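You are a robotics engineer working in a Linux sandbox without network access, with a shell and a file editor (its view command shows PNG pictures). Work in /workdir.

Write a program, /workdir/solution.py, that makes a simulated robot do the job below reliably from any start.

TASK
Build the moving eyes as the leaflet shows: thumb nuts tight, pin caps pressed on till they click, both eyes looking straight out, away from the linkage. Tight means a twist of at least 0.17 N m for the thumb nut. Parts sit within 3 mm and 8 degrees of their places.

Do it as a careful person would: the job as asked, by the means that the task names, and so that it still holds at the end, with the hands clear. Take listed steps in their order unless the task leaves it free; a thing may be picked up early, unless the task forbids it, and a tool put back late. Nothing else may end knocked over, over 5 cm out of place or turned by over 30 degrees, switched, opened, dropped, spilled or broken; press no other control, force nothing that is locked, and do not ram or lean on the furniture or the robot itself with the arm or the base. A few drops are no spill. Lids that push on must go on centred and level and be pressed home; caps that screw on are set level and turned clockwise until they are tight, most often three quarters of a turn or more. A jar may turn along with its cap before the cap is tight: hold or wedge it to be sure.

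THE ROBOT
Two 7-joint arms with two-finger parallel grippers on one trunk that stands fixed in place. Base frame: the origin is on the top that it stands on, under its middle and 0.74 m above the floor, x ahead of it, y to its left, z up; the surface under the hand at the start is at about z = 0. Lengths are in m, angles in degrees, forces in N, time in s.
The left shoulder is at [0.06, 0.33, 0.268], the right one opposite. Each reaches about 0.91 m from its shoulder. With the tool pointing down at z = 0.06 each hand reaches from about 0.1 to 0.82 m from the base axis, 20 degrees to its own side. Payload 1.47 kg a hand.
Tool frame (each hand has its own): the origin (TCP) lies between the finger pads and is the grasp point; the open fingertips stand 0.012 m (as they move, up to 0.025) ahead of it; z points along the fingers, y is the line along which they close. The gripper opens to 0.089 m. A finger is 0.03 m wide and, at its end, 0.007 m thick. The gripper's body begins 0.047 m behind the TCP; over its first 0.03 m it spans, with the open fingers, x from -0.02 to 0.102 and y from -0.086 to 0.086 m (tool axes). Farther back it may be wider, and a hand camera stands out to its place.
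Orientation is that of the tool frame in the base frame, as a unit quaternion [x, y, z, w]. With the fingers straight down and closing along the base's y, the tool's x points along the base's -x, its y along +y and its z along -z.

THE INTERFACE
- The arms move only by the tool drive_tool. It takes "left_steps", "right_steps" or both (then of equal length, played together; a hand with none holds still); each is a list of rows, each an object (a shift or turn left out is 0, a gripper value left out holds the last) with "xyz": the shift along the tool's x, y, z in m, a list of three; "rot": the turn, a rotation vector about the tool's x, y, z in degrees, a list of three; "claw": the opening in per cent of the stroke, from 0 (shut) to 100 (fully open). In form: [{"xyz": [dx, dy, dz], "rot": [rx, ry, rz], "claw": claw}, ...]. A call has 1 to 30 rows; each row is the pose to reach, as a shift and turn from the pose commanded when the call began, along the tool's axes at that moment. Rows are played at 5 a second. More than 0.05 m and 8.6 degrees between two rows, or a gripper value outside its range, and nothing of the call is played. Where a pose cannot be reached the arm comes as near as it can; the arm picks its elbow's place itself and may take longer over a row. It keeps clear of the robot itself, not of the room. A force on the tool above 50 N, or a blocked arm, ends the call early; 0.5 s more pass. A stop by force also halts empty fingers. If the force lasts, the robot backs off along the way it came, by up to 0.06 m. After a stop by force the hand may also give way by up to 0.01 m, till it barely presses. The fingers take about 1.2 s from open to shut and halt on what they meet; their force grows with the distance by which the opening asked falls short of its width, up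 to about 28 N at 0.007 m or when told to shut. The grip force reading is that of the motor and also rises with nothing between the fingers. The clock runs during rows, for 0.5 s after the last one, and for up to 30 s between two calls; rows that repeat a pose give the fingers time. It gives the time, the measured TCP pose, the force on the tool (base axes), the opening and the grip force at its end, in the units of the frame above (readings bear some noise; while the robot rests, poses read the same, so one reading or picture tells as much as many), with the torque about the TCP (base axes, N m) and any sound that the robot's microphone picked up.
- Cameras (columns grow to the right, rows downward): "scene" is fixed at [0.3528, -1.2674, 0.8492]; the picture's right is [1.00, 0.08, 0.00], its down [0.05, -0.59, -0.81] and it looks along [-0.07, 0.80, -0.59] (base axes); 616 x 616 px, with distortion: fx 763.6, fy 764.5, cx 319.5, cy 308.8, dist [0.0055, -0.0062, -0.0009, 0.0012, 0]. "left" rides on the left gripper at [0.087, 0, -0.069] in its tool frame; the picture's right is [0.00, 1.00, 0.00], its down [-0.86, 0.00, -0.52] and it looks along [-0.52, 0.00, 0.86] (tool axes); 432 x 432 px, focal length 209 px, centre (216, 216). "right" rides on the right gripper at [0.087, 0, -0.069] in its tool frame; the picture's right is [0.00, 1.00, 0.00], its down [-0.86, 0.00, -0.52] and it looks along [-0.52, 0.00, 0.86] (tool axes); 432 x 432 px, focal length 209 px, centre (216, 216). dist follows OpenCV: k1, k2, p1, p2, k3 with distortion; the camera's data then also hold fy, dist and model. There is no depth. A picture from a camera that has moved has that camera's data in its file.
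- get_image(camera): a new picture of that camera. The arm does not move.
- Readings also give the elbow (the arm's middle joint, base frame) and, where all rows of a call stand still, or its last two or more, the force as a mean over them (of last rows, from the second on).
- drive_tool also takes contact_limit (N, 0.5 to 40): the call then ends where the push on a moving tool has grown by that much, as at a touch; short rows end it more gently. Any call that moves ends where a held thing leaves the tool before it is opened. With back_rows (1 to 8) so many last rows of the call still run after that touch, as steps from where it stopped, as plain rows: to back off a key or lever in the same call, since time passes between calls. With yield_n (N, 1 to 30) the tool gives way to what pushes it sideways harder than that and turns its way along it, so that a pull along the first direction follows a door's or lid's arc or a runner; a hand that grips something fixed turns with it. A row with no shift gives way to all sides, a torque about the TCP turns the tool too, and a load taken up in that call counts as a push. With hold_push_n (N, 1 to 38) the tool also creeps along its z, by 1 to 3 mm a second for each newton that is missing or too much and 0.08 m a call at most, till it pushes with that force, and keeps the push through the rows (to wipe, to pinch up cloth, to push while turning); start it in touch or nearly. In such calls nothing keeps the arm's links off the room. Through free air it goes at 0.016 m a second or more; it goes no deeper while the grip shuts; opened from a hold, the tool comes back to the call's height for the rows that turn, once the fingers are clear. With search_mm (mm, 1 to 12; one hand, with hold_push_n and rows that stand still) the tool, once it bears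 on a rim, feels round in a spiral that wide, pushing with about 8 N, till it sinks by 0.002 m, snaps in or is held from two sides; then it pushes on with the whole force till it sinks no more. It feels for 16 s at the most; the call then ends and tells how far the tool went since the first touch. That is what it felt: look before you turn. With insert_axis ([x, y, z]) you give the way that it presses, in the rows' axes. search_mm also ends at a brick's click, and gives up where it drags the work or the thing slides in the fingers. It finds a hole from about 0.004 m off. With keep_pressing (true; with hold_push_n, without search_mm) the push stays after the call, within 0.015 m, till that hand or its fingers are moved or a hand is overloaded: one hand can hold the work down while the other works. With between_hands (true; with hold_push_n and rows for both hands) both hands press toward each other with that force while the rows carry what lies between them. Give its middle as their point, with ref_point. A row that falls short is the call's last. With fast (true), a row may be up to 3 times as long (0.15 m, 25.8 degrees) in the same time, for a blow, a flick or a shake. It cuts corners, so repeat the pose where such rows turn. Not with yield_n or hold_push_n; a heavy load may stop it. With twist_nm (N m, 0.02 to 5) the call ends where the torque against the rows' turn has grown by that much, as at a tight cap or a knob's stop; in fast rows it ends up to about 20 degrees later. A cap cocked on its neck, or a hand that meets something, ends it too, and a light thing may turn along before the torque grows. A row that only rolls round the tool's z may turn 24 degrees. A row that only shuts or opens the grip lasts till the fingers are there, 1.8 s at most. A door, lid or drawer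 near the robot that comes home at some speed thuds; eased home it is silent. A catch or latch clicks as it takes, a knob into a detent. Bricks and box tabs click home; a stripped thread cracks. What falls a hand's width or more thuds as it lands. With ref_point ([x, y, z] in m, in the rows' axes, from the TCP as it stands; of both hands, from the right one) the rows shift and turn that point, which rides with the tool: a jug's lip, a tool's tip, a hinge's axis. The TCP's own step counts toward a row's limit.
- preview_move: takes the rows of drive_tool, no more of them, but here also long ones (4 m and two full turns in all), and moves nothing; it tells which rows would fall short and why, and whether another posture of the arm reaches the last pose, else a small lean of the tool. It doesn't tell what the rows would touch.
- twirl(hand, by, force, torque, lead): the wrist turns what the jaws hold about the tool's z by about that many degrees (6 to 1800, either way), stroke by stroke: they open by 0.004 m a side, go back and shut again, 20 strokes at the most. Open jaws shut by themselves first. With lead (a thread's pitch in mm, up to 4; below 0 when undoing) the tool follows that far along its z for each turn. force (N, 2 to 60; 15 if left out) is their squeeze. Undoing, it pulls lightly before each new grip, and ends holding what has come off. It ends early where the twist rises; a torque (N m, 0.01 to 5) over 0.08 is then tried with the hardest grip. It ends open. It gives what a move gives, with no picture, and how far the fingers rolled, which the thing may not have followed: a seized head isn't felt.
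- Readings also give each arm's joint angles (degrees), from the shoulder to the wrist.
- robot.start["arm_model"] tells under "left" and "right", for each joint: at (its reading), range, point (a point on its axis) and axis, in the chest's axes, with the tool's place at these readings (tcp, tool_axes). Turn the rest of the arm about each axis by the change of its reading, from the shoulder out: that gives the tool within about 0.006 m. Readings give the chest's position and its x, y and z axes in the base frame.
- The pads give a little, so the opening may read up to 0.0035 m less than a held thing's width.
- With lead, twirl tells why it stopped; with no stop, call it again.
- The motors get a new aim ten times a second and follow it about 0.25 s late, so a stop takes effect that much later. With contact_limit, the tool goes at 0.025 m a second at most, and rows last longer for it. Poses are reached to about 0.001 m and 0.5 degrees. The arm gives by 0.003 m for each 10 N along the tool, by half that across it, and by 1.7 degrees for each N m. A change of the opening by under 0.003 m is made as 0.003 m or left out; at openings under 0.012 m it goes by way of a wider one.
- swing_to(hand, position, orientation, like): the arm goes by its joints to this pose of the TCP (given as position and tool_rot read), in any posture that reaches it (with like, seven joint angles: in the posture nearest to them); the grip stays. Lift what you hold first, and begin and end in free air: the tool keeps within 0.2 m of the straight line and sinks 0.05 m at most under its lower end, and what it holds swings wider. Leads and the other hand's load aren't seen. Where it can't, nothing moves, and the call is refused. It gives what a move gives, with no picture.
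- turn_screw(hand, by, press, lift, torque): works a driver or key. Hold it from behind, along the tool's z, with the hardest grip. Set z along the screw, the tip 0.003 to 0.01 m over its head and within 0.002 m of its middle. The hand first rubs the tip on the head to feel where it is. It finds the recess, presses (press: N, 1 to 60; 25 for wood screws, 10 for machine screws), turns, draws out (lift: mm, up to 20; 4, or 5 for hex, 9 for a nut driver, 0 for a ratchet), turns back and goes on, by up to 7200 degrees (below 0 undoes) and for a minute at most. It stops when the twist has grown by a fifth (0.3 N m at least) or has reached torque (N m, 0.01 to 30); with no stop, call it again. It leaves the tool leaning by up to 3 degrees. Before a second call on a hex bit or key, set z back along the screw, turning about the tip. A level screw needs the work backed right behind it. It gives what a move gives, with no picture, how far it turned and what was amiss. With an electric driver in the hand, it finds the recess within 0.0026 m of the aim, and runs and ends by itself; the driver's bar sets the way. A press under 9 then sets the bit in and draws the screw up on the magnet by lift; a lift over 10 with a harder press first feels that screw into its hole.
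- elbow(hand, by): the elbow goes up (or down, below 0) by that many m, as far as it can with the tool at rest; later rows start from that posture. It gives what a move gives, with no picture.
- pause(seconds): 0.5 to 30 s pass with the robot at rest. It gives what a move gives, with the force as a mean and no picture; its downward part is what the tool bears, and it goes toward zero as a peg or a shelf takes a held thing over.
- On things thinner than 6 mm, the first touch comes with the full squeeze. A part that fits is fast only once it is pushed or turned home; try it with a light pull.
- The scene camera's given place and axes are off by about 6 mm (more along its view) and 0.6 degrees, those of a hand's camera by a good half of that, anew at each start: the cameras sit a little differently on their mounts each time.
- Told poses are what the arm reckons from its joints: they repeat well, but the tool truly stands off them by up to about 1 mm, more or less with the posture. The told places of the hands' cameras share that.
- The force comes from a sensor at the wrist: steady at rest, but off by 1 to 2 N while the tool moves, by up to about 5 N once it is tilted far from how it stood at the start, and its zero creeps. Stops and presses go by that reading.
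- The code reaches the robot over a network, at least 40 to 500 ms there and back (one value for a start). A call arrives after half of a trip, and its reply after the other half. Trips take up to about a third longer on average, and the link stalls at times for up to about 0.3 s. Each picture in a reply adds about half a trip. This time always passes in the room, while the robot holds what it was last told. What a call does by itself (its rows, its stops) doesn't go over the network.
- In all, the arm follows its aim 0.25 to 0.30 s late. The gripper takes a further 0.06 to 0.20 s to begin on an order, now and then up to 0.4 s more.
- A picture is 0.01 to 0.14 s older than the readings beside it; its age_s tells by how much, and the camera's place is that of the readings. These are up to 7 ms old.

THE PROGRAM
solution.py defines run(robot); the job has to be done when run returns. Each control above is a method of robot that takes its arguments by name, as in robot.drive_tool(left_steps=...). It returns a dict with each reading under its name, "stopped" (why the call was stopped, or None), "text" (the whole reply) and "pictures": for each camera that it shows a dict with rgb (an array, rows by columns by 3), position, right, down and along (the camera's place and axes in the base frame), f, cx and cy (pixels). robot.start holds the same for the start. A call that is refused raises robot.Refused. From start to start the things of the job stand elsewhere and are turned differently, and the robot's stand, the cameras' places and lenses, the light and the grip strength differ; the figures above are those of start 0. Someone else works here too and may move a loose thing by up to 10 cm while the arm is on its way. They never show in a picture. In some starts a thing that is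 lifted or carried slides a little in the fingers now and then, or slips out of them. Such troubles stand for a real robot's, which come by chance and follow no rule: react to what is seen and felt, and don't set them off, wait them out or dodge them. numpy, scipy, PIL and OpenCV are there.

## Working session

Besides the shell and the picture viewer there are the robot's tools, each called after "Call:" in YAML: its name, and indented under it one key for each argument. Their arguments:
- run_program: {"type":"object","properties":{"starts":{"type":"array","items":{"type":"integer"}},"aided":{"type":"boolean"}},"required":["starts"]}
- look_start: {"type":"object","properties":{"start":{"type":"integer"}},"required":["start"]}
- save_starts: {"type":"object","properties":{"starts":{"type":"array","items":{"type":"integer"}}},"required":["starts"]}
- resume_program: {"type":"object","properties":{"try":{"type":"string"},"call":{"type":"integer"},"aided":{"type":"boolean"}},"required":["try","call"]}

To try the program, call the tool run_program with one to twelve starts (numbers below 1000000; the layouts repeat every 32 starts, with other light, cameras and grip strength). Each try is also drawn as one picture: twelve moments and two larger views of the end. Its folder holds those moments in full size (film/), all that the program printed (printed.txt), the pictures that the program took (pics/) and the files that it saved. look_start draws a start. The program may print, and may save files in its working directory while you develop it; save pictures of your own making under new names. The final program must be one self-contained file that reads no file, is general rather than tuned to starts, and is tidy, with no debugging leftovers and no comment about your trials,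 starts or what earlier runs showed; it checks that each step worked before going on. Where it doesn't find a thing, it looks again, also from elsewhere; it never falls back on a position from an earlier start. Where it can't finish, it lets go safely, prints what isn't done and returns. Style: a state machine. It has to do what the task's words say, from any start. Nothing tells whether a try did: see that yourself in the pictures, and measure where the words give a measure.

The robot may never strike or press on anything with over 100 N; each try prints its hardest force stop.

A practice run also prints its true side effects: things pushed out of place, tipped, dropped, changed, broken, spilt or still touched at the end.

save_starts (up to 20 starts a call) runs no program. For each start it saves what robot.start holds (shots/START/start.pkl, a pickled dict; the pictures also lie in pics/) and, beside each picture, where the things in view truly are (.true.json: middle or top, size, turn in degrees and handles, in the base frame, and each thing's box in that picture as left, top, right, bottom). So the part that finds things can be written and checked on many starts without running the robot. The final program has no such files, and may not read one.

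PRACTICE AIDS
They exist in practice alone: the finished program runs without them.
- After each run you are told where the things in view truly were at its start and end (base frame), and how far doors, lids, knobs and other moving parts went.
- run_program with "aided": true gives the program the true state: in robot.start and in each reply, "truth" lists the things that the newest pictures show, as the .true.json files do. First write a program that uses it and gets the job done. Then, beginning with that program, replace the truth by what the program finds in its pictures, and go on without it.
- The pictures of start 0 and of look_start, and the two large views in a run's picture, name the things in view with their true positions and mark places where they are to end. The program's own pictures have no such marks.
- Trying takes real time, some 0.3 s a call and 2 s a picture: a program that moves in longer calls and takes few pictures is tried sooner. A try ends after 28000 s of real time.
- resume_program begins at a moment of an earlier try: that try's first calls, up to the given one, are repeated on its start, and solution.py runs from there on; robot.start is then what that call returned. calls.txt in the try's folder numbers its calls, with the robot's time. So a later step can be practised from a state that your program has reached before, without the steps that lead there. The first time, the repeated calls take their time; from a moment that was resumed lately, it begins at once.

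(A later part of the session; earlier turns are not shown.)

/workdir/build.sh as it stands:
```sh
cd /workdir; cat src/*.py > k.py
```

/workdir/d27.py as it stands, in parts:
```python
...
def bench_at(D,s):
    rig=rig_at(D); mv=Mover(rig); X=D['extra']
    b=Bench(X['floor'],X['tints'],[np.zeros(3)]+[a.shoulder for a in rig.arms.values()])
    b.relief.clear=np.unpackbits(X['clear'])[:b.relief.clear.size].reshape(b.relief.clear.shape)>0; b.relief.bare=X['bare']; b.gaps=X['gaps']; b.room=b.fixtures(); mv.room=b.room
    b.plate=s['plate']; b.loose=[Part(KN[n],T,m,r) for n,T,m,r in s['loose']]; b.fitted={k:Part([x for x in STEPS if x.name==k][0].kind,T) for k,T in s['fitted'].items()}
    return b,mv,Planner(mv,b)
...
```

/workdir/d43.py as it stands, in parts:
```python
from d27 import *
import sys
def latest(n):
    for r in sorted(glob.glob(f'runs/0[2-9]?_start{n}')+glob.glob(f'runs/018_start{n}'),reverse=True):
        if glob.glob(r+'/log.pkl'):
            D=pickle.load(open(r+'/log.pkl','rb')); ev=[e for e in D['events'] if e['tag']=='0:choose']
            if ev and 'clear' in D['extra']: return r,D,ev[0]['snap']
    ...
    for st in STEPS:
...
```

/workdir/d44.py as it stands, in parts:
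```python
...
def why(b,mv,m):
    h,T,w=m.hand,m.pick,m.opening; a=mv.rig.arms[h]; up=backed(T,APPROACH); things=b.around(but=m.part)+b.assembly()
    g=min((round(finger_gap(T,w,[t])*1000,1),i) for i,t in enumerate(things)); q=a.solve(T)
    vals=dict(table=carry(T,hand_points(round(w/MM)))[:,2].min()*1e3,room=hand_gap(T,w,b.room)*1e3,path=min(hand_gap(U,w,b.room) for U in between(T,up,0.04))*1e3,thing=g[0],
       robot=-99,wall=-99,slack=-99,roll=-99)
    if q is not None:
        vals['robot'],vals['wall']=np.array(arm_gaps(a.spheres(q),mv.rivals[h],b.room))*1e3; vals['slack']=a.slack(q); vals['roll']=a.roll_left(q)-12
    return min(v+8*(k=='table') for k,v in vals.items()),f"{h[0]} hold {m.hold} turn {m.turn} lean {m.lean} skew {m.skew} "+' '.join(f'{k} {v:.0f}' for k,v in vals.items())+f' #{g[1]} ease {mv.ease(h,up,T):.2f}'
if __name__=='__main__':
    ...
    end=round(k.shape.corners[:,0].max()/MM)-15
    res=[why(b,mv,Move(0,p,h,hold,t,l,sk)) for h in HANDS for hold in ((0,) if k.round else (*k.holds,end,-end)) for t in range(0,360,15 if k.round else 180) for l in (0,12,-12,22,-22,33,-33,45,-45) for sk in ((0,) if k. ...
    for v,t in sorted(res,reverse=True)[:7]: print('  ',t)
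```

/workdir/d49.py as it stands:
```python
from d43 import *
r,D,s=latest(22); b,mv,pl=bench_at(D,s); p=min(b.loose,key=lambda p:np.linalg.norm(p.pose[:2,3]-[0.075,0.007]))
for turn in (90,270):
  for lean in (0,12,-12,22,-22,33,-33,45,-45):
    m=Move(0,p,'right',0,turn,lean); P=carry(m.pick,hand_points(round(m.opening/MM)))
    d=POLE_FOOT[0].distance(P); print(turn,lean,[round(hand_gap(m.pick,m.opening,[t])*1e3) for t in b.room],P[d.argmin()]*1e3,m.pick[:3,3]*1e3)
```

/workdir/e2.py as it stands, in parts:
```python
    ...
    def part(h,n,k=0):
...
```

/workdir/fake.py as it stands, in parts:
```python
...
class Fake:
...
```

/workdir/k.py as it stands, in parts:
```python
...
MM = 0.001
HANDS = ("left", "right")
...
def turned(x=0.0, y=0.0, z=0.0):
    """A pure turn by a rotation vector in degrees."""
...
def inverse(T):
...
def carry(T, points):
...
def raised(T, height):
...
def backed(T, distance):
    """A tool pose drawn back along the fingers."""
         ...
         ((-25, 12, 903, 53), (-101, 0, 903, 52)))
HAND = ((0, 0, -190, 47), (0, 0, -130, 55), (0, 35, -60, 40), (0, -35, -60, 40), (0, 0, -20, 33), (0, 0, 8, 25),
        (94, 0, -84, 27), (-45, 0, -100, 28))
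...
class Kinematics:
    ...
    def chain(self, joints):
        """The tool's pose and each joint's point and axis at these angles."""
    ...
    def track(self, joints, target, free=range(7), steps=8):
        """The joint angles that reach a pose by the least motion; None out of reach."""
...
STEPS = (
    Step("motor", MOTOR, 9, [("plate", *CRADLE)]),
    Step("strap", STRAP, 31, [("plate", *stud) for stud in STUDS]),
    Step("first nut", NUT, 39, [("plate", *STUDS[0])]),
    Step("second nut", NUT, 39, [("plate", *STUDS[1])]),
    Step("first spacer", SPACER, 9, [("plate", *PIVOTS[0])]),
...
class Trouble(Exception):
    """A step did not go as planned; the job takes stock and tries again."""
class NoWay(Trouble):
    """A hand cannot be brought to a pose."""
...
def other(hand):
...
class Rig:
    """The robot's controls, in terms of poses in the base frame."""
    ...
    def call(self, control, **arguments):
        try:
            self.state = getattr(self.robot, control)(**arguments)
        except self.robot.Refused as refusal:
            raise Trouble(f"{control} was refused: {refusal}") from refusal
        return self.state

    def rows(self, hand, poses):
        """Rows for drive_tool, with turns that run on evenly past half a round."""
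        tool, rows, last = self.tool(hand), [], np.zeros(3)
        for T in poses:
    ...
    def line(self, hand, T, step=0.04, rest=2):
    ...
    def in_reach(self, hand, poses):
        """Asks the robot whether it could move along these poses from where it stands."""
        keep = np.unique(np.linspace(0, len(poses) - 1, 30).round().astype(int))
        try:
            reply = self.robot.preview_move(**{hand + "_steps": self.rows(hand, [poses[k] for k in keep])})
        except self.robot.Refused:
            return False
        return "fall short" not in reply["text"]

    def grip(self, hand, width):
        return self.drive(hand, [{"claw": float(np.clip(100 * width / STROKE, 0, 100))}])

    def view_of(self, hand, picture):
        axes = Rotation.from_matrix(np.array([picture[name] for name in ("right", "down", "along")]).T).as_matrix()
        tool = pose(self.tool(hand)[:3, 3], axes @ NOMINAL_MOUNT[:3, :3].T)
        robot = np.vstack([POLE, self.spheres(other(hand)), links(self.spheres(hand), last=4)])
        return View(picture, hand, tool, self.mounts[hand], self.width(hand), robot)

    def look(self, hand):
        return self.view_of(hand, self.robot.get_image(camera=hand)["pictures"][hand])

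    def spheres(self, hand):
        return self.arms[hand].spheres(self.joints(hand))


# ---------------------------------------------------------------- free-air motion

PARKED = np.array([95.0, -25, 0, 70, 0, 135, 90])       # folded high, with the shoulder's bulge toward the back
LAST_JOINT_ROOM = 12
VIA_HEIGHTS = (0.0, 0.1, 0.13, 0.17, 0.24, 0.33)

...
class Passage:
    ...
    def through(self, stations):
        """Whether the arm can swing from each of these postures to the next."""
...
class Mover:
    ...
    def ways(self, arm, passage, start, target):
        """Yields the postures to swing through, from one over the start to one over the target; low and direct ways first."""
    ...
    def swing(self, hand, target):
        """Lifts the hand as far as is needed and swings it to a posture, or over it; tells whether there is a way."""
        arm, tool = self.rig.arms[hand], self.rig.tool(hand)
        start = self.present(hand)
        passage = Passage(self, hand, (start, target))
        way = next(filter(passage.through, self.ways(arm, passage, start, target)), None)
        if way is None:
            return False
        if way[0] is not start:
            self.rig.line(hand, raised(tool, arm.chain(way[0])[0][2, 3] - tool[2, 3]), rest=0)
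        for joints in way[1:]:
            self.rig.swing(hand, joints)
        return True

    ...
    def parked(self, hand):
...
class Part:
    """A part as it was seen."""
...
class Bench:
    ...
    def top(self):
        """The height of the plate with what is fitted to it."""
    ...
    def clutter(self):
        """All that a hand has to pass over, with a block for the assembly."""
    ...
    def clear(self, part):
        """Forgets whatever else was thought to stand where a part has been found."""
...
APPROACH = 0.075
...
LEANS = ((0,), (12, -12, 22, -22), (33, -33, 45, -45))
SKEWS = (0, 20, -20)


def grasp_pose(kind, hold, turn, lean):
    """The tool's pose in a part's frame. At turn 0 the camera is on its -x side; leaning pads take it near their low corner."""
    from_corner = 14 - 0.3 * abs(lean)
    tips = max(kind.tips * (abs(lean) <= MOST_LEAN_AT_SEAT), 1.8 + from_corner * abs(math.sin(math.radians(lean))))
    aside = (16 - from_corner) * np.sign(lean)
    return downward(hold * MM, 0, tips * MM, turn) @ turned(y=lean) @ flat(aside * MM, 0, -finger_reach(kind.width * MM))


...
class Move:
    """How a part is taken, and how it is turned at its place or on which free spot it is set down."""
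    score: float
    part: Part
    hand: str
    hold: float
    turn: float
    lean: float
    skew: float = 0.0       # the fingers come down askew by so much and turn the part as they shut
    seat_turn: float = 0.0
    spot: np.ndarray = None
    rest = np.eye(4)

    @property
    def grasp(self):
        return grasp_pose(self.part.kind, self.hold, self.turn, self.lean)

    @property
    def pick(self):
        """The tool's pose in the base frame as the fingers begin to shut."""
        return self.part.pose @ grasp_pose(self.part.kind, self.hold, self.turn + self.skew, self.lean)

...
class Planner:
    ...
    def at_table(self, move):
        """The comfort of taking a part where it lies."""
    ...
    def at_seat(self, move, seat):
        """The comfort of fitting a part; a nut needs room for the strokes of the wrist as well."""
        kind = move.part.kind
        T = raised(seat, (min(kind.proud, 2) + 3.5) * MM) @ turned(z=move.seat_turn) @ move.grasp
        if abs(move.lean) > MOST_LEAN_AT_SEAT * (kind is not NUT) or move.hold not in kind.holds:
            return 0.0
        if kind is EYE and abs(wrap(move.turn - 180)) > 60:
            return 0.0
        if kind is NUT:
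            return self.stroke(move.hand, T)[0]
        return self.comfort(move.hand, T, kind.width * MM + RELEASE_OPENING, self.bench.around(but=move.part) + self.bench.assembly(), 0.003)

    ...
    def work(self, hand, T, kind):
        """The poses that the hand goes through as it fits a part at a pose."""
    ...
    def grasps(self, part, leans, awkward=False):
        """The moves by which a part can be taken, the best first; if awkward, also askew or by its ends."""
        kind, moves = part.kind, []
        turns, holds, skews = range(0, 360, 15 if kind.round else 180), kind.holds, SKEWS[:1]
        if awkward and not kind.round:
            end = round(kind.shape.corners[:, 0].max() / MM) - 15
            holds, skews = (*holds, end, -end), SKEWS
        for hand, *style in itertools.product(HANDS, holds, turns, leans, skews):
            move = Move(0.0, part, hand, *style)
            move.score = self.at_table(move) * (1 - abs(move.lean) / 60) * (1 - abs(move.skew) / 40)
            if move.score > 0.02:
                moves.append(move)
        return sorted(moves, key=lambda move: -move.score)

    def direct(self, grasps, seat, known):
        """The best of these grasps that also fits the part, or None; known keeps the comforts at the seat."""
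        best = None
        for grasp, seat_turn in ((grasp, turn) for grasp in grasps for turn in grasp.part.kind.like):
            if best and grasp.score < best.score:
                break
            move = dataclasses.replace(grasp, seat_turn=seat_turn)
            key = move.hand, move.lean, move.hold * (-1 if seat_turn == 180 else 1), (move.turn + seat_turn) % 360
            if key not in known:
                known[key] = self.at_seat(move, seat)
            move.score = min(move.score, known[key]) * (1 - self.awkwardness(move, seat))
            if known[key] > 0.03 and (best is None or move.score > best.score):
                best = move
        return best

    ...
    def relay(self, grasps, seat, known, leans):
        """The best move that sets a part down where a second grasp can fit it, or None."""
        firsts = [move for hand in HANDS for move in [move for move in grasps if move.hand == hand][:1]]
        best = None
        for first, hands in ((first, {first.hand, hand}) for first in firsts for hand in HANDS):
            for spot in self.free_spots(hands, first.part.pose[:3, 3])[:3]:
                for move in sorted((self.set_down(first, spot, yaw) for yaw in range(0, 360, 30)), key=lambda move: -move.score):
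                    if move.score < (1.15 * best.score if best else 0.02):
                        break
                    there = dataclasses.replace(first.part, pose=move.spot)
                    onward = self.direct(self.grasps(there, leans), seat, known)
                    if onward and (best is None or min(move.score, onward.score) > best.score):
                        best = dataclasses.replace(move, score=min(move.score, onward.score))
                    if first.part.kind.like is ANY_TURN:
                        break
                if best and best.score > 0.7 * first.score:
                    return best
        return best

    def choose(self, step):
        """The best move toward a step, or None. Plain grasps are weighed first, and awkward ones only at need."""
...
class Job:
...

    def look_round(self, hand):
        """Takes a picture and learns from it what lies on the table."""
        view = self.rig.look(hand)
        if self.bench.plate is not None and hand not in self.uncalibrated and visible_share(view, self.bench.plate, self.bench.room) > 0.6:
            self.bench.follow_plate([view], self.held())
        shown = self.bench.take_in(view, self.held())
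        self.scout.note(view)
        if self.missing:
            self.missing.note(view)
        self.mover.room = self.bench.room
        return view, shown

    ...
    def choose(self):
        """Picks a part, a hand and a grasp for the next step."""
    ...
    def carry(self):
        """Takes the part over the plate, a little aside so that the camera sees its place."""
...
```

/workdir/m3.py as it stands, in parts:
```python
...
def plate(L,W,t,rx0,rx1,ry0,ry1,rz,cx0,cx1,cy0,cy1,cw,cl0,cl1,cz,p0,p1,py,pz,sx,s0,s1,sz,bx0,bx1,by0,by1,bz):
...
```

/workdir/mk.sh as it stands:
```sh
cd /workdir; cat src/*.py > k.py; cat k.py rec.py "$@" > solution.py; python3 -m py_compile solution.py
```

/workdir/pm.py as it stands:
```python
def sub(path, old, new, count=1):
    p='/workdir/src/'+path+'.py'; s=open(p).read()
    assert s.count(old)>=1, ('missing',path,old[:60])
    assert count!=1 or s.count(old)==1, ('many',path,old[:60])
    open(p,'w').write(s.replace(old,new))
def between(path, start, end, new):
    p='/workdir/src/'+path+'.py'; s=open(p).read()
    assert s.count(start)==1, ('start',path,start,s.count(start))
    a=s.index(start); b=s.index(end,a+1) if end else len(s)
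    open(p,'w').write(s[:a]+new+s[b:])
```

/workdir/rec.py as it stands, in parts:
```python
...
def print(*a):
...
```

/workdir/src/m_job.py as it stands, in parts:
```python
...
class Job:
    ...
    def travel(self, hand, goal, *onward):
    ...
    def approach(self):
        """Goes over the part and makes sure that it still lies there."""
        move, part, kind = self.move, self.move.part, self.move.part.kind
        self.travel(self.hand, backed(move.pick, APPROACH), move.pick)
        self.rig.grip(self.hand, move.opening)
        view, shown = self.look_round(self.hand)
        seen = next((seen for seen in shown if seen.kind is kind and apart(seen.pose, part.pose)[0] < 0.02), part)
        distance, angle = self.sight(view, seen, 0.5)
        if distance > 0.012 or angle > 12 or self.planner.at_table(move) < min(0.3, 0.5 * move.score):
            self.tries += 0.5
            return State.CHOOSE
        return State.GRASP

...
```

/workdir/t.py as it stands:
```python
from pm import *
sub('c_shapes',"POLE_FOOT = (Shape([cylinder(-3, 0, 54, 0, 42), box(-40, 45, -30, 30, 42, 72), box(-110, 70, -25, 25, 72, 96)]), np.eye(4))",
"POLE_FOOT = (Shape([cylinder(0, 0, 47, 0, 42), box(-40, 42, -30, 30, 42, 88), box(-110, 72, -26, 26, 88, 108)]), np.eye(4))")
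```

```bash
cd /workdir && grep -l "^POLE_FOOT" src/*; sed -i "s/sub('c_shapes'/sub('d_models'/" t.py; python3 t.py; sh build.sh; python3 d49.py | head -9;  python3 d44.py 22,0.075,0.007
```

```text
src/d_models.py
90 0 [50, 50, 50, 50, 50, -3] [ 50.814 -15.783 105.154] [74.387  7.983 30.154]
90 12 [50, 50, 50, 50, 50, -10] [30.936 -6.808 98.1  ] [74.634  7.987 30.768]
90 -12 [50, 50, 50, 50, 50, 1] [ 66.851 -24.826 109.119] [74.139  7.978 30.768]
90 22 [50, 50, 50, 50, 50, -9] [33.206 21.237 65.204] [72.938  7.956 31.544]
90 -22 [50, 50, 50, 50, 50, 5] [ 76.788  22.028 111.946] [75.835  8.009 31.544]
90 33 [50, 50, 50, 50, 50, -20] [-20.261  -3.737  65.437] [70.668  7.915 31.61 ]
90 -33 [50, 50, 50, 50, 50, 5] [51.151 -7.142 19.064] [78.106  8.05  31.61 ]
90 45 [50, 50, 50, 50, 50, -22] [-7.38   6.498 66.256] [67.561  7.859 30.9  ]
90 -45 [50, 50, 50, 50, 50, 6] [52.244 -7.122 24.289] [81.212  8.106 30.9  ]
runs/024_start22 spacer [0.074 0.008] 91 uv [ 0.047 -0.278] -44 [(np.float64(-1.503), np.float64(-0.209)), (np.float64(0.137), np.float64(0.559)), (np.float64(0.737), np.float64(1.235)), (np.float64(1.385), np.float64(1.499))]
   r hold 0 turn 270 lean 45 skew 0 table 2 room 6 path 23 thing 13 robot 54 wall 95 slack 41 roll 8 #3 ease 0.36
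   l hold 0 turn 270 lean 45 skew 0 table 2 room 6 path 23 thing 13 robot 55 wall 92 slack 37 roll 7 #3 ease 0.31
   r hold 0 turn 270 lean 33 skew 0 table 2 room 5 path 15 thing 32 robot 27 wall 89 slack 35 roll 16 #2 ease 0.67
   l hold 0 turn 270 lean 33 skew 0 table 2 room 5 path 15 thing 32 robot 27 wall 89 slack 32 roll 16 #2 ease 0.65
   r hold 0 turn 90 lean -22 skew 0 table 2 room 5 path 6 thing 18 robot 45 wall 101 slack 31 roll 118 #3 ease 1.00
   l hold 0 turn 90 lean -22 skew 0 table 2 room 5 path 6 thing 18 robot 45 wall 101 slack 27 roll 118 #3 ease 1.00
   r hold 0 turn 285 lean 45 skew 0 table 2 room 5 path 20 thing 13 robot 54 wall 97 slack 49 roll 6 #3 ease 0.27
```

```bash
cd /workdir && cat > t.py <<'EOF'
from pm import *
sub('b_arm',"(0, 35, -60, 40), (0, -35, -60, 40)","(0, 42, -58, 40), (0, -42, -58, 40)")
sub('l_plan',"SKEWS = (0, 20, -20)\n","SKEWS = (0, 20, -20, 35, -35)\nINSETS = (0, 9)\nLEAST_SCORE = 0.004\n")
sub('l_plan',"def grasp_pose(kind, hold, turn, lean):","def grasp_pose(kind, hold, turn, lean, inset):")
sub('l_plan',"    from_corner = 14 - 0.3 * abs(lean)\n","    from_corner = 14 - 0.3 * abs(lean) + inset\n")
sub('l_plan',"    seat_turn: float = 0.0\n","    inset: float = 0.0      # leaning pads take it so much farther from their low corner\n    seat_turn: float = 0.0\n")
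sub('l_plan',"self.hold, self.turn, self.lean)","self.hold, self.turn, self.lean, self.inset)")
sub('l_plan',"self.turn + self.skew, self.lean)","self.turn + self.skew, self.lean, self.inset)")
sub('l_plan',"or move.hold not in kind.holds:","or move.hold not in kind.holds or move.inset:")
sub('l_plan',"move.hand, move.lean, move.hold * (-1","move.hand, move.lean, move.inset, move.hold * (-1")
between('l_plan','        """The moves by which a part can be taken, the best first','        return sorted(moves, key=lambda move: -move.score)','''        """The moves by which a part can be taken, the best first; if awkward, also askew, by its ends or by its top."""
        kind, moves = part.kind, []
        turns, holds, skews, insets = range(0, 360, 15 if kind.round else 180), kind.holds, SKEWS[:1], INSETS[:1]
        if awkward and kind.round:
            insets = INSETS
        elif awkward:
            end = round(kind.shape.corners[:, 0].max() / MM) - 15
            holds, skews = (*holds, end, -end), SKEWS
        for hand, *style in itertools.product(HANDS, holds, turns, leans, skews, insets):
            move = Move(0.0, part, hand, *style)
            move.score = self.at_table(move) * (1 - abs(move.lean) / 60) * (1 - abs(move.skew) / 48) * (1 - move.inset / 20)
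            if move.score > LEAST_SCORE:
                moves.append(move)
''')
sub('l_plan',"1.15 * best.score if best else 0.02","1.15 * best.score if best else LEAST_SCORE")
sub('m_job',"""        self.travel(self.hand, backed(move.pick, APPROACH), move.pick)
        self.rig.grip(self.hand, move.opening)
""","""        self.rig.grip(self.hand, move.opening)
        self.travel(self.hand, backed(move.pick, APPROACH), move.pick)
""")
sub('g_rig','''        try:
            self.state = getattr(self.robot, control)(**arguments)
        except self.robot.Refused as refusal:
            raise Trouble(f"{control} was refused: {refusal}") from refusal
        return self.state
''','''        try:
            self.state = getattr(self.robot, control)(**arguments)
        except self.robot.Refused as refusal:
            if control == "swing_to":
                return {"stopped": "refused"}
            raise Trouble(f"{control} was refused: {refusal}") from refusal
        return self.state
''')
EOF
cat pm.py; python3 t.py; grep -n "self.rig.grip(self.hand, move.opening)" -A1 -B1 src/m_job.py; sed -i 's/Move(0,p,h,hold,t,l,sk)) for/Move(0,p,h,hold,t,l,sk,ins)) for ins in ((0,9) if k.round else (0,)) for/; s/skew {m.skew} /skew {m.skew} inset {m.inset} /' d44.py; sh build.sh; python3 d44.py 22,0.136,-0.282; python3 d43.py 22,5
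```

```text
def sub(path, old, new, count=1):
    p='/workdir/src/'+path+'.py'; s=open(p).read()
    assert s.count(old)>=1, ('missing',path,old[:60])
    assert count!=1 or s.count(old)==1, ('many',path,old[:60])
    open(p,'w').write(s.replace(old,new))
def between(path, start, end, new):
    p='/workdir/src/'+path+'.py'; s=open(p).read()
    assert s.count(start)==1, ('start',path,start,s.count(start))
    a=s.index(start); b=s.index(end,a+1) if end else len(s)
    open(p,'w').write(s[:a]+new+s[b:])
313-        self.travel(self.hand, backed(move.pick, APPROACH), move.pick)
314:        self.rig.grip(self.hand, move.opening)
315-        view, shown = self.look_round(self.hand)
--
591-        self.travel(self.hand, backed(move.pick, APPROACH), move.pick)
592:        self.rig.grip(self.hand, move.opening)
593-        self.rig.line(self.hand, backed(move.pick, 0.04))
runs/024_start22 spacer [ 0.135 -0.282] 8 uv [ 0.295 -0.44 ] 54 [(np.float64(-1.503), np.float64(-0.209)), (np.float64(0.137), np.float64(0.559)), (np.float64(0.737), np.float64(1.235)), (np.float64(1.385), np.float64(1.499))]
   l hold 0 turn 75 lean 45 skew 0 inset 9 table 2 room 50 path 50 thing 18 robot 10 wall 46 slack 40 roll 18 #1 ease 0.21
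   l hold 0 turn 60 lean 45 skew 0 inset 9 table 2 room 50 path 50 thing 16 robot 12 wall 57 slack 67 roll 31 #1 ease 0.25
   l hold 0 turn 345 lean 45 skew 0 inset 9 table 2 room 50 path 50 thing 13 robot 11 wall 152 slack 34 roll 32 #1 ease 0.24
   l hold 0 turn 0 lean 45 skew 0 inset 9 table 2 room 50 path 50 thing 12 robot 12 wall 148 slack 54 roll 34 #1 ease 0.26
   l hold 0 turn 255 lean -33 skew 0 inset 9 table 2 room 50 path 50 thing 18 robot 10 wall 53 slack 68 roll 73 #1 ease 0.19
   l hold 0 turn 240 lean -33 skew 0 inset 9 table 2 room 50 path 50 thing 16 robot 11 wall 59 slack 68 roll 81 #1 ease 0.23
   l hold 0 turn 225 lean -33 skew 0 inset 9 table 2 room 50 path 50 thing 11 robot 12 wall 64 slack 71 roll 87 #1 ease 0.25
024_start22
   13
   ('first spacer', ('l', -22, 0, 0, 0.11, [0.07, 0.01], False))
   ('second spacer', ('l', -22, 0, 0, 0.05, [0.13, -0.28], [0.28, -0.29]))
024_start5
   6
   ('link', ('r', 33, 35, -32, 0.01, [0.76, -0.15], [0.22, 0.03]))Traceback (most recent call last):
  File "/workdir/t.py", line 26, in <module>
    sub('m_job',"""        self.travel(self.hand, backed(move.pick, APPROACH), move.pick)
    ~~~^^^^^^^^^^^^^^^^^^^^^^^^^^^^^^^^^^^^^^^^^^^^^^^^^^^^^^^^^^^^^^^^^^^^^^^^^^^^^^^^^^
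            self.rig.grip(self.hand, move.opening)
            ^^^^^^^^^^^^^^^^^^^^^^^^^^^^^^^^^^^^^^
    ""","""        self.rig.grip(self.hand, move.opening)
    ^^^^^^^^^^^^^^^^^^^^^^^^^^^^^^^^^^^^^^^^^^^^^^^^^^^^^
            self.travel(self.hand, backed(move.pick, APPROACH), move.pick)
            ^^^^^^^^^^^^^^^^^^^^^^^^^^^^^^^^^^^^^^^^^^^^^^^^^^^^^^^^^^^^^^
    """)
    ^^^^
  File "/workdir/pm.py", line 4, in sub
    assert count!=1 or s.count(old)==1, ('many',path,old[:60])
           ^^^^^^^^^^^^^^^^^^^^^^^^^^^
AssertionError: ('many', 'm_job', '        self.travel(self.hand, backed(move.pick, APPROACH), ')
```

```bash
cd /workdir && cat > t.py <<'EOF'
from pm import *
sub('m_job',"""        self.travel(self.hand, backed(move.pick, APPROACH), move.pick)
        self.rig.grip(self.hand, move.opening)
""","""        self.reach_for(move)
""",2)
sub('m_job','''    def look_round(self, hand):''','''    def reach_for(self, move):
        """Brings the hand before a part, with the fingers open as far as it needs."""
        if self.rig.width(move.hand) > move.opening + 3 * MM:
            self.rig.grip(move.hand, move.opening)
        self.travel(move.hand, backed(move.pick, APPROACH), move.pick)
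        if self.rig.width(move.hand) < move.opening - 1.5 * MM:
            self.rig.grip(move.hand, move.opening)

    def look_round(self, hand):''')
sub('g_rig','''        try:
            self.state = getattr(self.robot, control)(**arguments)
        except self.robot.Refused as refusal:
            raise Trouble(f"{control} was refused: {refusal}") from refusal
        return self.state
''','''        try:
            self.state = getattr(self.robot, control)(**arguments)
        except self.robot.Refused as refusal:
            if control == "swing_to":
                return {"stopped": "refused"}
            raise Trouble(f"{control} was refused: {refusal}") from refusal
        return self.state
''')
EOF
python3 t.py; sh build.sh; cat > d50.py <<'EOF'
# kinematic dry run of all travels
from d43 import *
class Dry(Rig):
    def __init__(s,robot):
        Rig.__init__(s,robot); s.q={h:PARKED.copy() for h in HANDS}; s.w={h:0.03 for h in HANDS}; s.n=0
    def joints(s,h): return s.q[h].copy()
    def tool(s,h): return s.arms[h].chain(s.q[h])[0]
    def width(s,h): return s.w[h]
    def follow(s,h,poses,rest=2):
        for T in poses:
            q=s.arms[h].track(s.q[h],T,steps=20)
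            if q is None: raise NoWay(h,T)
            s.q[h]=q
    def swing(s,h,q): s.q[h]=np.array(q); s.n+=1
    def in_reach(s,h,p): return True
def dry(n):
    r,D,s=latest(n); b,mv,pl=bench_at(D,s); rig=Dry(Fake(D['start'])); mv.rig=rig; out=[]; t0=time.time(); worst=0
    def go(tag,h,*P):
        nonlocal worst
        mv.clutter=b.clutter(); t=time.time()
        try: mv.travel(h,*P); ok=True
        except NoWay: out.append(f'NOWAY {tag} {h} {P[0][:3,3].round(2)}'); ok=False
        if not mv.parked(other(h)): out.append(f'UNPARKED {tag} {other(h)} {rig.tool(other(h))[:3,3].round(2)}')
        worst=max(worst,time.time()-t); return ok
    for st in STEPS:
        for _ in range(4):
            m=pl.choose(st)
            if not m: out.append('NONE '+st.name); break
            h=m.hand; rig.w[h]=m.opening
            if not go('pick '+st.name,h,backed(m.pick,APPROACH),m.pick): pl.failures.append((h,m.pick)); continue
            b.loose.remove(m.part); rig.w[h]=m.width; ih=inverse(m.grasp); mv.loads[h]=carry(ih,m.part.kind.shape.edges[::6,:3])
            if m.spot is not None:
                go('spot '+st.name,h,raised(m.spot@m.grasp,0.04),m.spot@m.grasp); b.loose.append(Part(st.kind,m.spot,0.9,0.1)); mv.loads[h]=np.zeros((0,3)); rig.line(h,raised(rig.tool(h),0.03)); continue
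            seat=b.plate@b.seat(st)@turned(z=m.seat_turn); G=seat@m.grasp
            lift=max(b.top()+0.016-seat[2,3],(st.kind.entry+16)*MM)
            if go('seat '+st.name,h,raised(G,lift),*pl.work(h,G,st.kind)): rig.line(h,raised(G,0.05))
            mv.loads[h]=np.zeros((0,3)); break
        pl.failures.clear(); b.fitted[st.name]=Part(st.kind,b.seat(st))
    print(r[5:],f'{time.time()-t0:.0f}s worst {worst:.1f}s swings {rig.n}',*out,sep='\n   ' if out else ' ',flush=True)
if __name__=='__main__':
    for n in sys.argv[1].split(','):
        if latest(n): dry(n)
EOF
(python3 d50.py 1,2,3,4,5,6,7,8,9,10,11,12,13 > tmp/o1.txt 2>&1 &  python3 d50.py 14,15,16,17,18,19,20,21,22,23,24,25 > tmp/o2.txt 2>&1; wait); cat tmp/o1.txt tmp/o2.txt
```

```text
024_start1 10s worst 0.2s swings 46
021_start2
   9s worst 0.3s swings 48
   NONE strap
021_start3 13s worst 0.4s swings 57
021_start4 10s worst 0.4s swings 54
024_start5 9s worst 0.3s swings 56
021_start6 14s worst 0.9s swings 65
021_start7
   8s worst 0.3s swings 57
   NONE tie bar
021_start8 10s worst 0.2s swings 51
021_start9
   17s worst 0.2s swings 53
   NOWAY pick second lever left [ 0.05 -0.1   0.1 ]
021_start10 10s worst 0.3s swings 52
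021_start11 9s worst 0.3s swings 57
021_start12 10s worst 0.3s swings 56
024_start13 14s worst 0.2s swings 58
024_start14 11s worst 0.3s swings 55
024_start15
   20s worst 0.7s swings 56
   NOWAY pick motor left [0.11 0.15 0.11]
   NOWAY pick second spacer left [0.19 0.4  0.1 ]
024_start16 14s worst 0.6s swings 48
021_start17
   9s worst 0.3s swings 54
   NONE strap
020_start18
   10s worst 0.2s swings 46
   NONE strap
024_start19 10s worst 0.3s swings 52
024_start20 10s worst 0.6s swings 50
021_start21 12s worst 0.2s swings 46
024_start22 15s worst 0.2s swings 41
024_start23 8s worst 0.5s swings 48
024_start24 12s worst 0.5s swings 57
024_start25 15s worst 0.3s swings 54
```

```bash
cd /workdir && cat > t.py <<'EOF'
from pm import *
sub('h_motion','''                return False
        return True

''','''                return False
        return True

    def detour(self, start, target):
        """Postures that lead round what is in the way, found by growing branches from both ends; None if they do not meet."""
        random, trees = np.random.default_rng(0), ([[start]], [[target]])
        low, high = np.minimum(start, target) - 45, np.maximum(start, target) + 45
        for side in (0, 1) * 250:
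            aim = random.uniform(low, high)
            branch = min(trees[side], key=lambda branch: abs(branch[-1] - aim).sum())
            tip = branch[-1] + (aim - branch[-1]) * random.uniform(8, 30) / abs(aim - branch[-1]).max()
            if self.through([branch[-1], tip]):
                trees[side].append([*branch, tip])
                facing = min(trees[1 - side], key=lambda branch: abs(branch[-1] - tip).sum())
                if self.through([tip, facing[-1]]):
                    return self.shortened([*branch, tip, *facing[::-1]][::1 - 2 * side])
        return None

    def shortened(self, way):
        """The way without the postures that can be skipped."""
        skip = next((k for k in range(len(way) - 1, 1, -1) if self.through([way[0], way[k]])), 1)
        return [way[0], *self.shortened(way[skip:])] if len(way) > 2 else way

''')
sub('h_motion','''        way = next(filter(passage.through, self.ways(arm, passage, start, target)), None)
''','''        way = next(filter(passage.through, self.ways(arm, passage, start, target)), None) or passage.detour(start, target)
''')
EOF
python3 t.py; sh build.sh; (python3 d50.py 9 > tmp/o1.txt 2>&1 &  python3 d50.py 15 > tmp/o2.txt 2>&1; wait); cat tmp/o1.txt tmp/o2.txt
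```

```text
021_start9 17s worst 0.5s swings 55
024_start15 17s worst 0.8s swings 69
```

```bash
cd /workdir && sh mk.sh && python3 -c "import solution"
```

```text
(no output)
```

Call:
run_program:
  starts: [5,15,16,20,22,0,26,27,28,29,30,31]
  aided: true

```text
start 5: the program ran to its end; ended at 1156 s after 692 calls; force stops 0; side effects: none; picture: runs/028_start5/film.png
truly, at the start (base frame, m): eye drive plate middle [0.35, -0.144, 0.024], turned -45.0 degrees; white spacer middle [0.053, -0.141, 0.009], turned 96.0 degrees; blue eye lever middle [0.338, 0.241, 0.013], turned 170.0 degrees; eyeball middle [0.353, 0.035, 0.017], turned 28.0 degrees; white spacer middle [0.249, 0.212, 0.009], turned 134.0 degrees; blue eye lever middle [0.207, 0.031, 0.013], turned -26.0 degrees; eyeball middle [0.307, 0.09, 0.017], turned -98.0 degrees; gear motor middle [0.463, -0.391, 0.017], turned -36.0 degrees; motor strap middle [0.336, -0.334, 0.004], turned 14.0 degrees; orange crank wheel middle [0.585, -0.276, 0.014], turned -120.0 degrees; red tie bar middle [0.12, 0.025, 0.012], turned 159.0 degrees; green link middle [0.765, -0.145, 0.004], turned 173.0 degrees; thumb nut middle [0.409, -0.521, 0.007], turned -61.0 degrees; thumb nut middle [0.496, -0.278, 0.007], turned 19.0 degrees; pin cap middle [0.195, -0.058, 0.007], turned -13.0 degrees; pin cap middle [0.402, -0.005, 0.007], turned 132.0 degrees
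truly, at the end (base frame, m): eye drive plate middle [0.348, -0.147, 0.024], turned -47.0 degrees; white spacer middle [0.257, -0.134, 0.018], turned 119.0 degrees; blue eye lever middle [0.274, -0.118, 0.04], turned 42.0 degrees; eyeball middle [0.312, -0.192, 0.054], turned -47.0 degrees; white spacer middle [0.312, -0.191, 0.018], turned 95.0 degrees; blue eye lever middle [0.329, -0.176, 0.04], turned 43.0 degrees; eyeball middle [0.257, -0.133, 0.054], turned -48.0 degrees; gear motor middle [0.419, -0.165, 0.025], turned -47.0 degrees; motor strap middle [0.434, -0.182, 0.035], turned 43.0 degrees; orange crank wheel middle [0.403, -0.148, 0.047], turned -47.0 degrees; red tie bar middle [0.318, -0.131, 0.049], turned 133.0 degrees; green link middle [0.355, -0.144, 0.049], turned -19.0 degrees; thumb nut middle [0.413, -0.203, 0.045], turned -23.0 degrees; thumb nut middle [0.456, -0.162, 0.045], turned 177.0 degrees; pin cap middle [0.345, -0.161, 0.052], turned -45.0 degrees; pin cap middle [0.318, -0.132, 0.06], turned 117.0 degrees
The second nut is tight.
The first nut is tight.
The moving eyes are built.
real 1362s robot 1156s calls 692 pics 143

start 15: the program ran to its end; ended at 243 s after 159 calls; force stops 0; side effects: none; picture: runs/028_start15/film.png
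truly, at the start (base frame, m): eye drive plate middle [0.296, 0.301, 0.024], turned -90.0 degrees; white spacer middle [0.159, 0.402, 0.009], turned -3.0 degrees; blue eye lever middle [0.24, 0.462, 0.013], turned 153.0 degrees; eyeball middle [0.425, 0.327, 0.017], turned -109.0 degrees; white spacer middle [0.277, 0.515, 0.009], turned -59.0 degrees; blue eye lever middle [0.346, 0.59, 0.013], turned 35.0 degrees; eyeball middle [0.212, 0.613, 0.017], turned 156.0 degrees; motor strap middle [0.428, 0.227, 0.004], turned 119.0 degrees; orange crank wheel middle [0.249, 0.118, 0.014], turned 166.0 degrees; red tie bar middle [0.541, 0.577, 0.012], turned 23.0 degrees; green link middle [0.381, 0.141, 0.004], turned 25.0 degrees; thumb nut middle [0.302, 0.072, 0.007], turned 170.0 degrees; thumb nut middle [0.418, -0.014, 0.007], turned 147.0 degrees; pin cap middle [0.317, 0.511, 0.007], turned -150.0 degrees; pin cap middle [0.196, 0.543, 0.007], turned -171.0 degrees; pin cap middle [0.178, 0.198, 0.007], turned 177.0 degrees
truly, at the end (base frame, m): eye drive plate middle [0.296, 0.301, 0.024], turned -90.0 degrees; white spacer middle [0.159, 0.402, 0.009], turned -3.0 degrees; blue eye lever middle [0.24, 0.462, 0.013], turned 153.0 degrees; eyeball middle [0.425, 0.327, 0.017], turned -109.0 degrees; white spacer middle [0.277, 0.515, 0.009], turned -59.0 degrees; blue eye lever middle [0.346, 0.59, 0.013], turned 35.0 degrees; eyeball middle [0.212, 0.613, 0.017], turned 156.0 degrees; gear motor middle [0.199, -0.068, 0.017], turned 114.0 degrees; motor strap middle [0.428, 0.227, 0.004], turned 119.0 degrees; orange crank wheel middle [0.249, 0.118, 0.014], turned 166.0 degrees; red tie bar middle [0.541, 0.577, 0.012], turned 23.0 degrees; green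 link middle [0.381, 0.141, 0.004], turned 25.0 degrees; thumb nut middle [0.302, 0.072, 0.007], turned 170.0 degrees; thumb nut middle [0.418, -0.014, 0.007], turned 147.0 degrees; pin cap middle [0.317, 0.511, 0.007], turned -150.0 degrees; pin cap middle [0.196, 0.543, 0.007], turned -171.0 degrees
motor, carry: the left hand has no way to [0.292 0.141 0.33 ]
motor, set_down: the left hand has no way to [0.153 0.045 0.1  ]
motor, set_down: the left hand has no way to [0.183 0.057 0.17 ]
motor, set_down: the left hand has no way to [0.183 0.058 0.17 ]
motor, set_down: the left hand has no way to [0.183 0.058 0.17 ]
motor, set_down: the left hand has no way to [0.183 0.058 0.17 ]
motor, set_down: the left hand has no way to [0.183 0.058 0.17 ]
motor, set_down: the left hand has no way to [0.183 0.058 0.17 ]
motor, set_down: the left hand has no way to [0.183 0.058 0.17 ]
motor, set_down: the left hand has no way to [0.183 0.058 0.17 ]
motor, set_down: the left hand has no way to [0.183 0.058 0.17 ]
motor, set_down: the left hand has no way to [0.183 0.058 0.17 ]
motor, set_down: the left hand has no way to [0.183 0.058 0.17 ]
motor, set_down: the left hand has no way to [0.183 0.058 0.17 ]
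motor, set_down: the left hand has no way to [0.183 0.058 0.17 ]
motor, set_down: the left hand has no way to [0.183 0.058 0.17 ]
motor, set_down: the left hand has no way to [0.183 0.058 0.17 ]
motor, set_down: the left hand has no way to [0.183 0.058 0.17 ]
motor, set_down: the left hand has no way to [0.183 0.058 0.17 ]
motor, set_down: the left hand has no way to [0.183 0.058 0.17 ]
motor, set_down: the left hand has no way to [0.183 0.058 0.17 ]
motor, set_down: the left hand has no way to [0.183 0.058 0.17 ]
motor, set_down: the left hand has no way to [0.183 0.058 0.17 ]
motor, set_down: the left hand has no way to [0.183 0.058 0.17 ]
Not done: motor, strap, first nut, second nut, first spacer, second spacer, first lever, second lever, crank, tie bar, link, first lever's cap, second
real 233s robot 243s calls 135 pics 23

start 16: the program ran to its end; ended at 1462 s after 764 calls; force stops 0; side effects: none; picture: runs/028_start16/film.png
truly, at the start (base frame, m): eye drive plate middle [0.272, -0.274, 0.024], turned -134.0 degrees; white spacer middle [0.099, 0.108, 0.009], turned -140.0 degrees; blue eye lever middle [0.274, -0.081, 0.013], turned 19.0 degrees; eyeball middle [0.169, -0.009, 0.017], turned 13.0 degrees; white spacer middle [0.28, 0.129, 0.009], turned -92.0 degrees; blue eye lever middle [0.249, 0.176, 0.013], turned 29.0 degrees; eyeball middle [0.231, 0.037, 0.017], turned 126.0 degrees; gear motor middle [0.372, -0.45, 0.017], turned -153.0 degrees; motor strap middle [0.621, -0.252, 0.004], turned -134.0 degrees; orange crank wheel middle [0.443, -0.106, 0.014], turned 7.0 degrees; red tie bar middle [0.17, -0.137, 0.012], turned 120.0 degrees; green link middle [0.359, -0.023, 0.004], turned -133.0 degrees;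 thumb nut middle [0.52, -0.25, 0.007], turned 94.0 degrees; thumb nut middle [0.34, -0.134, 0.007], turned -2.0 degrees; pin cap middle [0.217, -0.047, 0.007], turned 104.0 degrees; pin cap middle [0.36, 0.208, 0.007], turned -145.0 degrees
truly, at the end (base frame, m): eye drive plate middle [0.271, -0.274, 0.024], turned -134.0 degrees; white spacer middle [0.099, 0.108, 0.009], turned -140.0 degrees; blue eye lever middle [0.274, -0.081, 0.013], turned 19.0 degrees; eyeball middle [0.169, -0.009, 0.017], turned 13.0 degrees; white spacer middle [0.28, 0.129, 0.009], turned -92.0 degrees; blue eye lever middle [0.249, 0.176, 0.013], turned 29.0 degrees; eyeball middle [0.231, 0.037, 0.017], turned 126.0 degrees; gear motor middle [0.257, -0.345, 0.026], turned -134.0 degrees; motor strap middle [0.239, -0.362, 0.035], turned -44.0 degrees; orange crank wheel middle [0.443, -0.106, 0.014], turned 7.0 degrees; red tie bar middle [0.17, -0.137, 0.012], turned 120.0 degrees; green link middle [0.359, -0.023, 0.004], turned -133.0 degrees; thumb nut middle [0.559, -0.551, 0.007], turned -173.0 degrees; thumb nut middle [0.218, -0.341, 0.046], turned -176.0 degrees; pin cap middle [0.217, -0.047, 0.007], turned 104.0 degrees; pin cap middle [0.36, 0.208, 0.007], turned -145.0 degrees
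strap, carry: the right hand has no way to [ 0.258 -0.344  0.09 ]
second nut, carry: the right hand has no way to [ 0.263 -0.409  0.098]
second nut, carry: the right hand has no way to [ 0.283 -0.371  0.138]
second nut, carry: the right hand has no way to [ 0.239 -0.397  0.137]
second nut, carry: the right hand has no way to [ 0.283 -0.371  0.098]
second nut, carry: the right hand has no way to [ 0.234 -0.382  0.138]
second nut, carry: the right hand has no way to [ 0.234 -0.383  0.137]
second nut, carry: the right hand has no way to [ 0.234 -0.384  0.138]
second nut, carry: the right hand has no way to [ 0.287 -0.384  0.098]
second nut, carry: the right hand has no way to [ 0.237 -0.371  0.138]
second nut, carry: the right hand has no way to [ 0.237 -0.37   0.138]
second nut, carry: the right hand has no way to [ 0.283 -0.396  0.098]
Giving up: too many tries have failed.
Not done: second nut, first spacer, second spacer, first lever, second lever, crank, tie bar, link, first lever's cap, second lever's cap, tie bar's c
real 1188s robot 1462s calls 752 pics 119

start 20: the program ran to its end; ended at 2590 s after 1455 calls; force stops 0; side effects: none; picture: runs/028_start20/film.png
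truly, at the start (base frame, m): eye drive plate middle [0.182, -0.131, 0.024], turned -104.0 degrees; white spacer middle [0.3, 0.085, 0.009], turned 13.0 degrees; blue eye lever middle [0.374, -0.103, 0.013], turned -35.0 degrees; eyeball middle [0.419, -0.004, 0.017], turned -2.0 degrees; white spacer middle [0.46, 0.059, 0.009], turned 110.0 degrees; blue eye lever middle [0.272, 0.148, 0.013], turned 55.0 degrees; eyeball middle [0.409, 0.144, 0.017], turned 74.0 degrees; gear motor middle [0.263, -0.343, 0.017], turned 166.0 degrees; motor strap middle [0.365, -0.191, 0.004], turned -68.0 degrees; orange crank wheel middle [0.477, -0.079, 0.014], turned 21.0 degrees; red tie bar middle [0.303, 0.32, 0.012], turned 140.0 degrees; green link middle [0.477, -0.224, 0.004], turned -135.0 degrees; thumb nut middle [0.377, -0.264, 0.007], turned -163.0 degrees; thumb nut middle [0.56, -0.335, 0.007], turned -165.0 degrees; pin cap middle [0.571, 0.245, 0.007], turned -158.0 degrees; pin cap middle [0.337, 0.027, 0.007], turned -50.0 degrees
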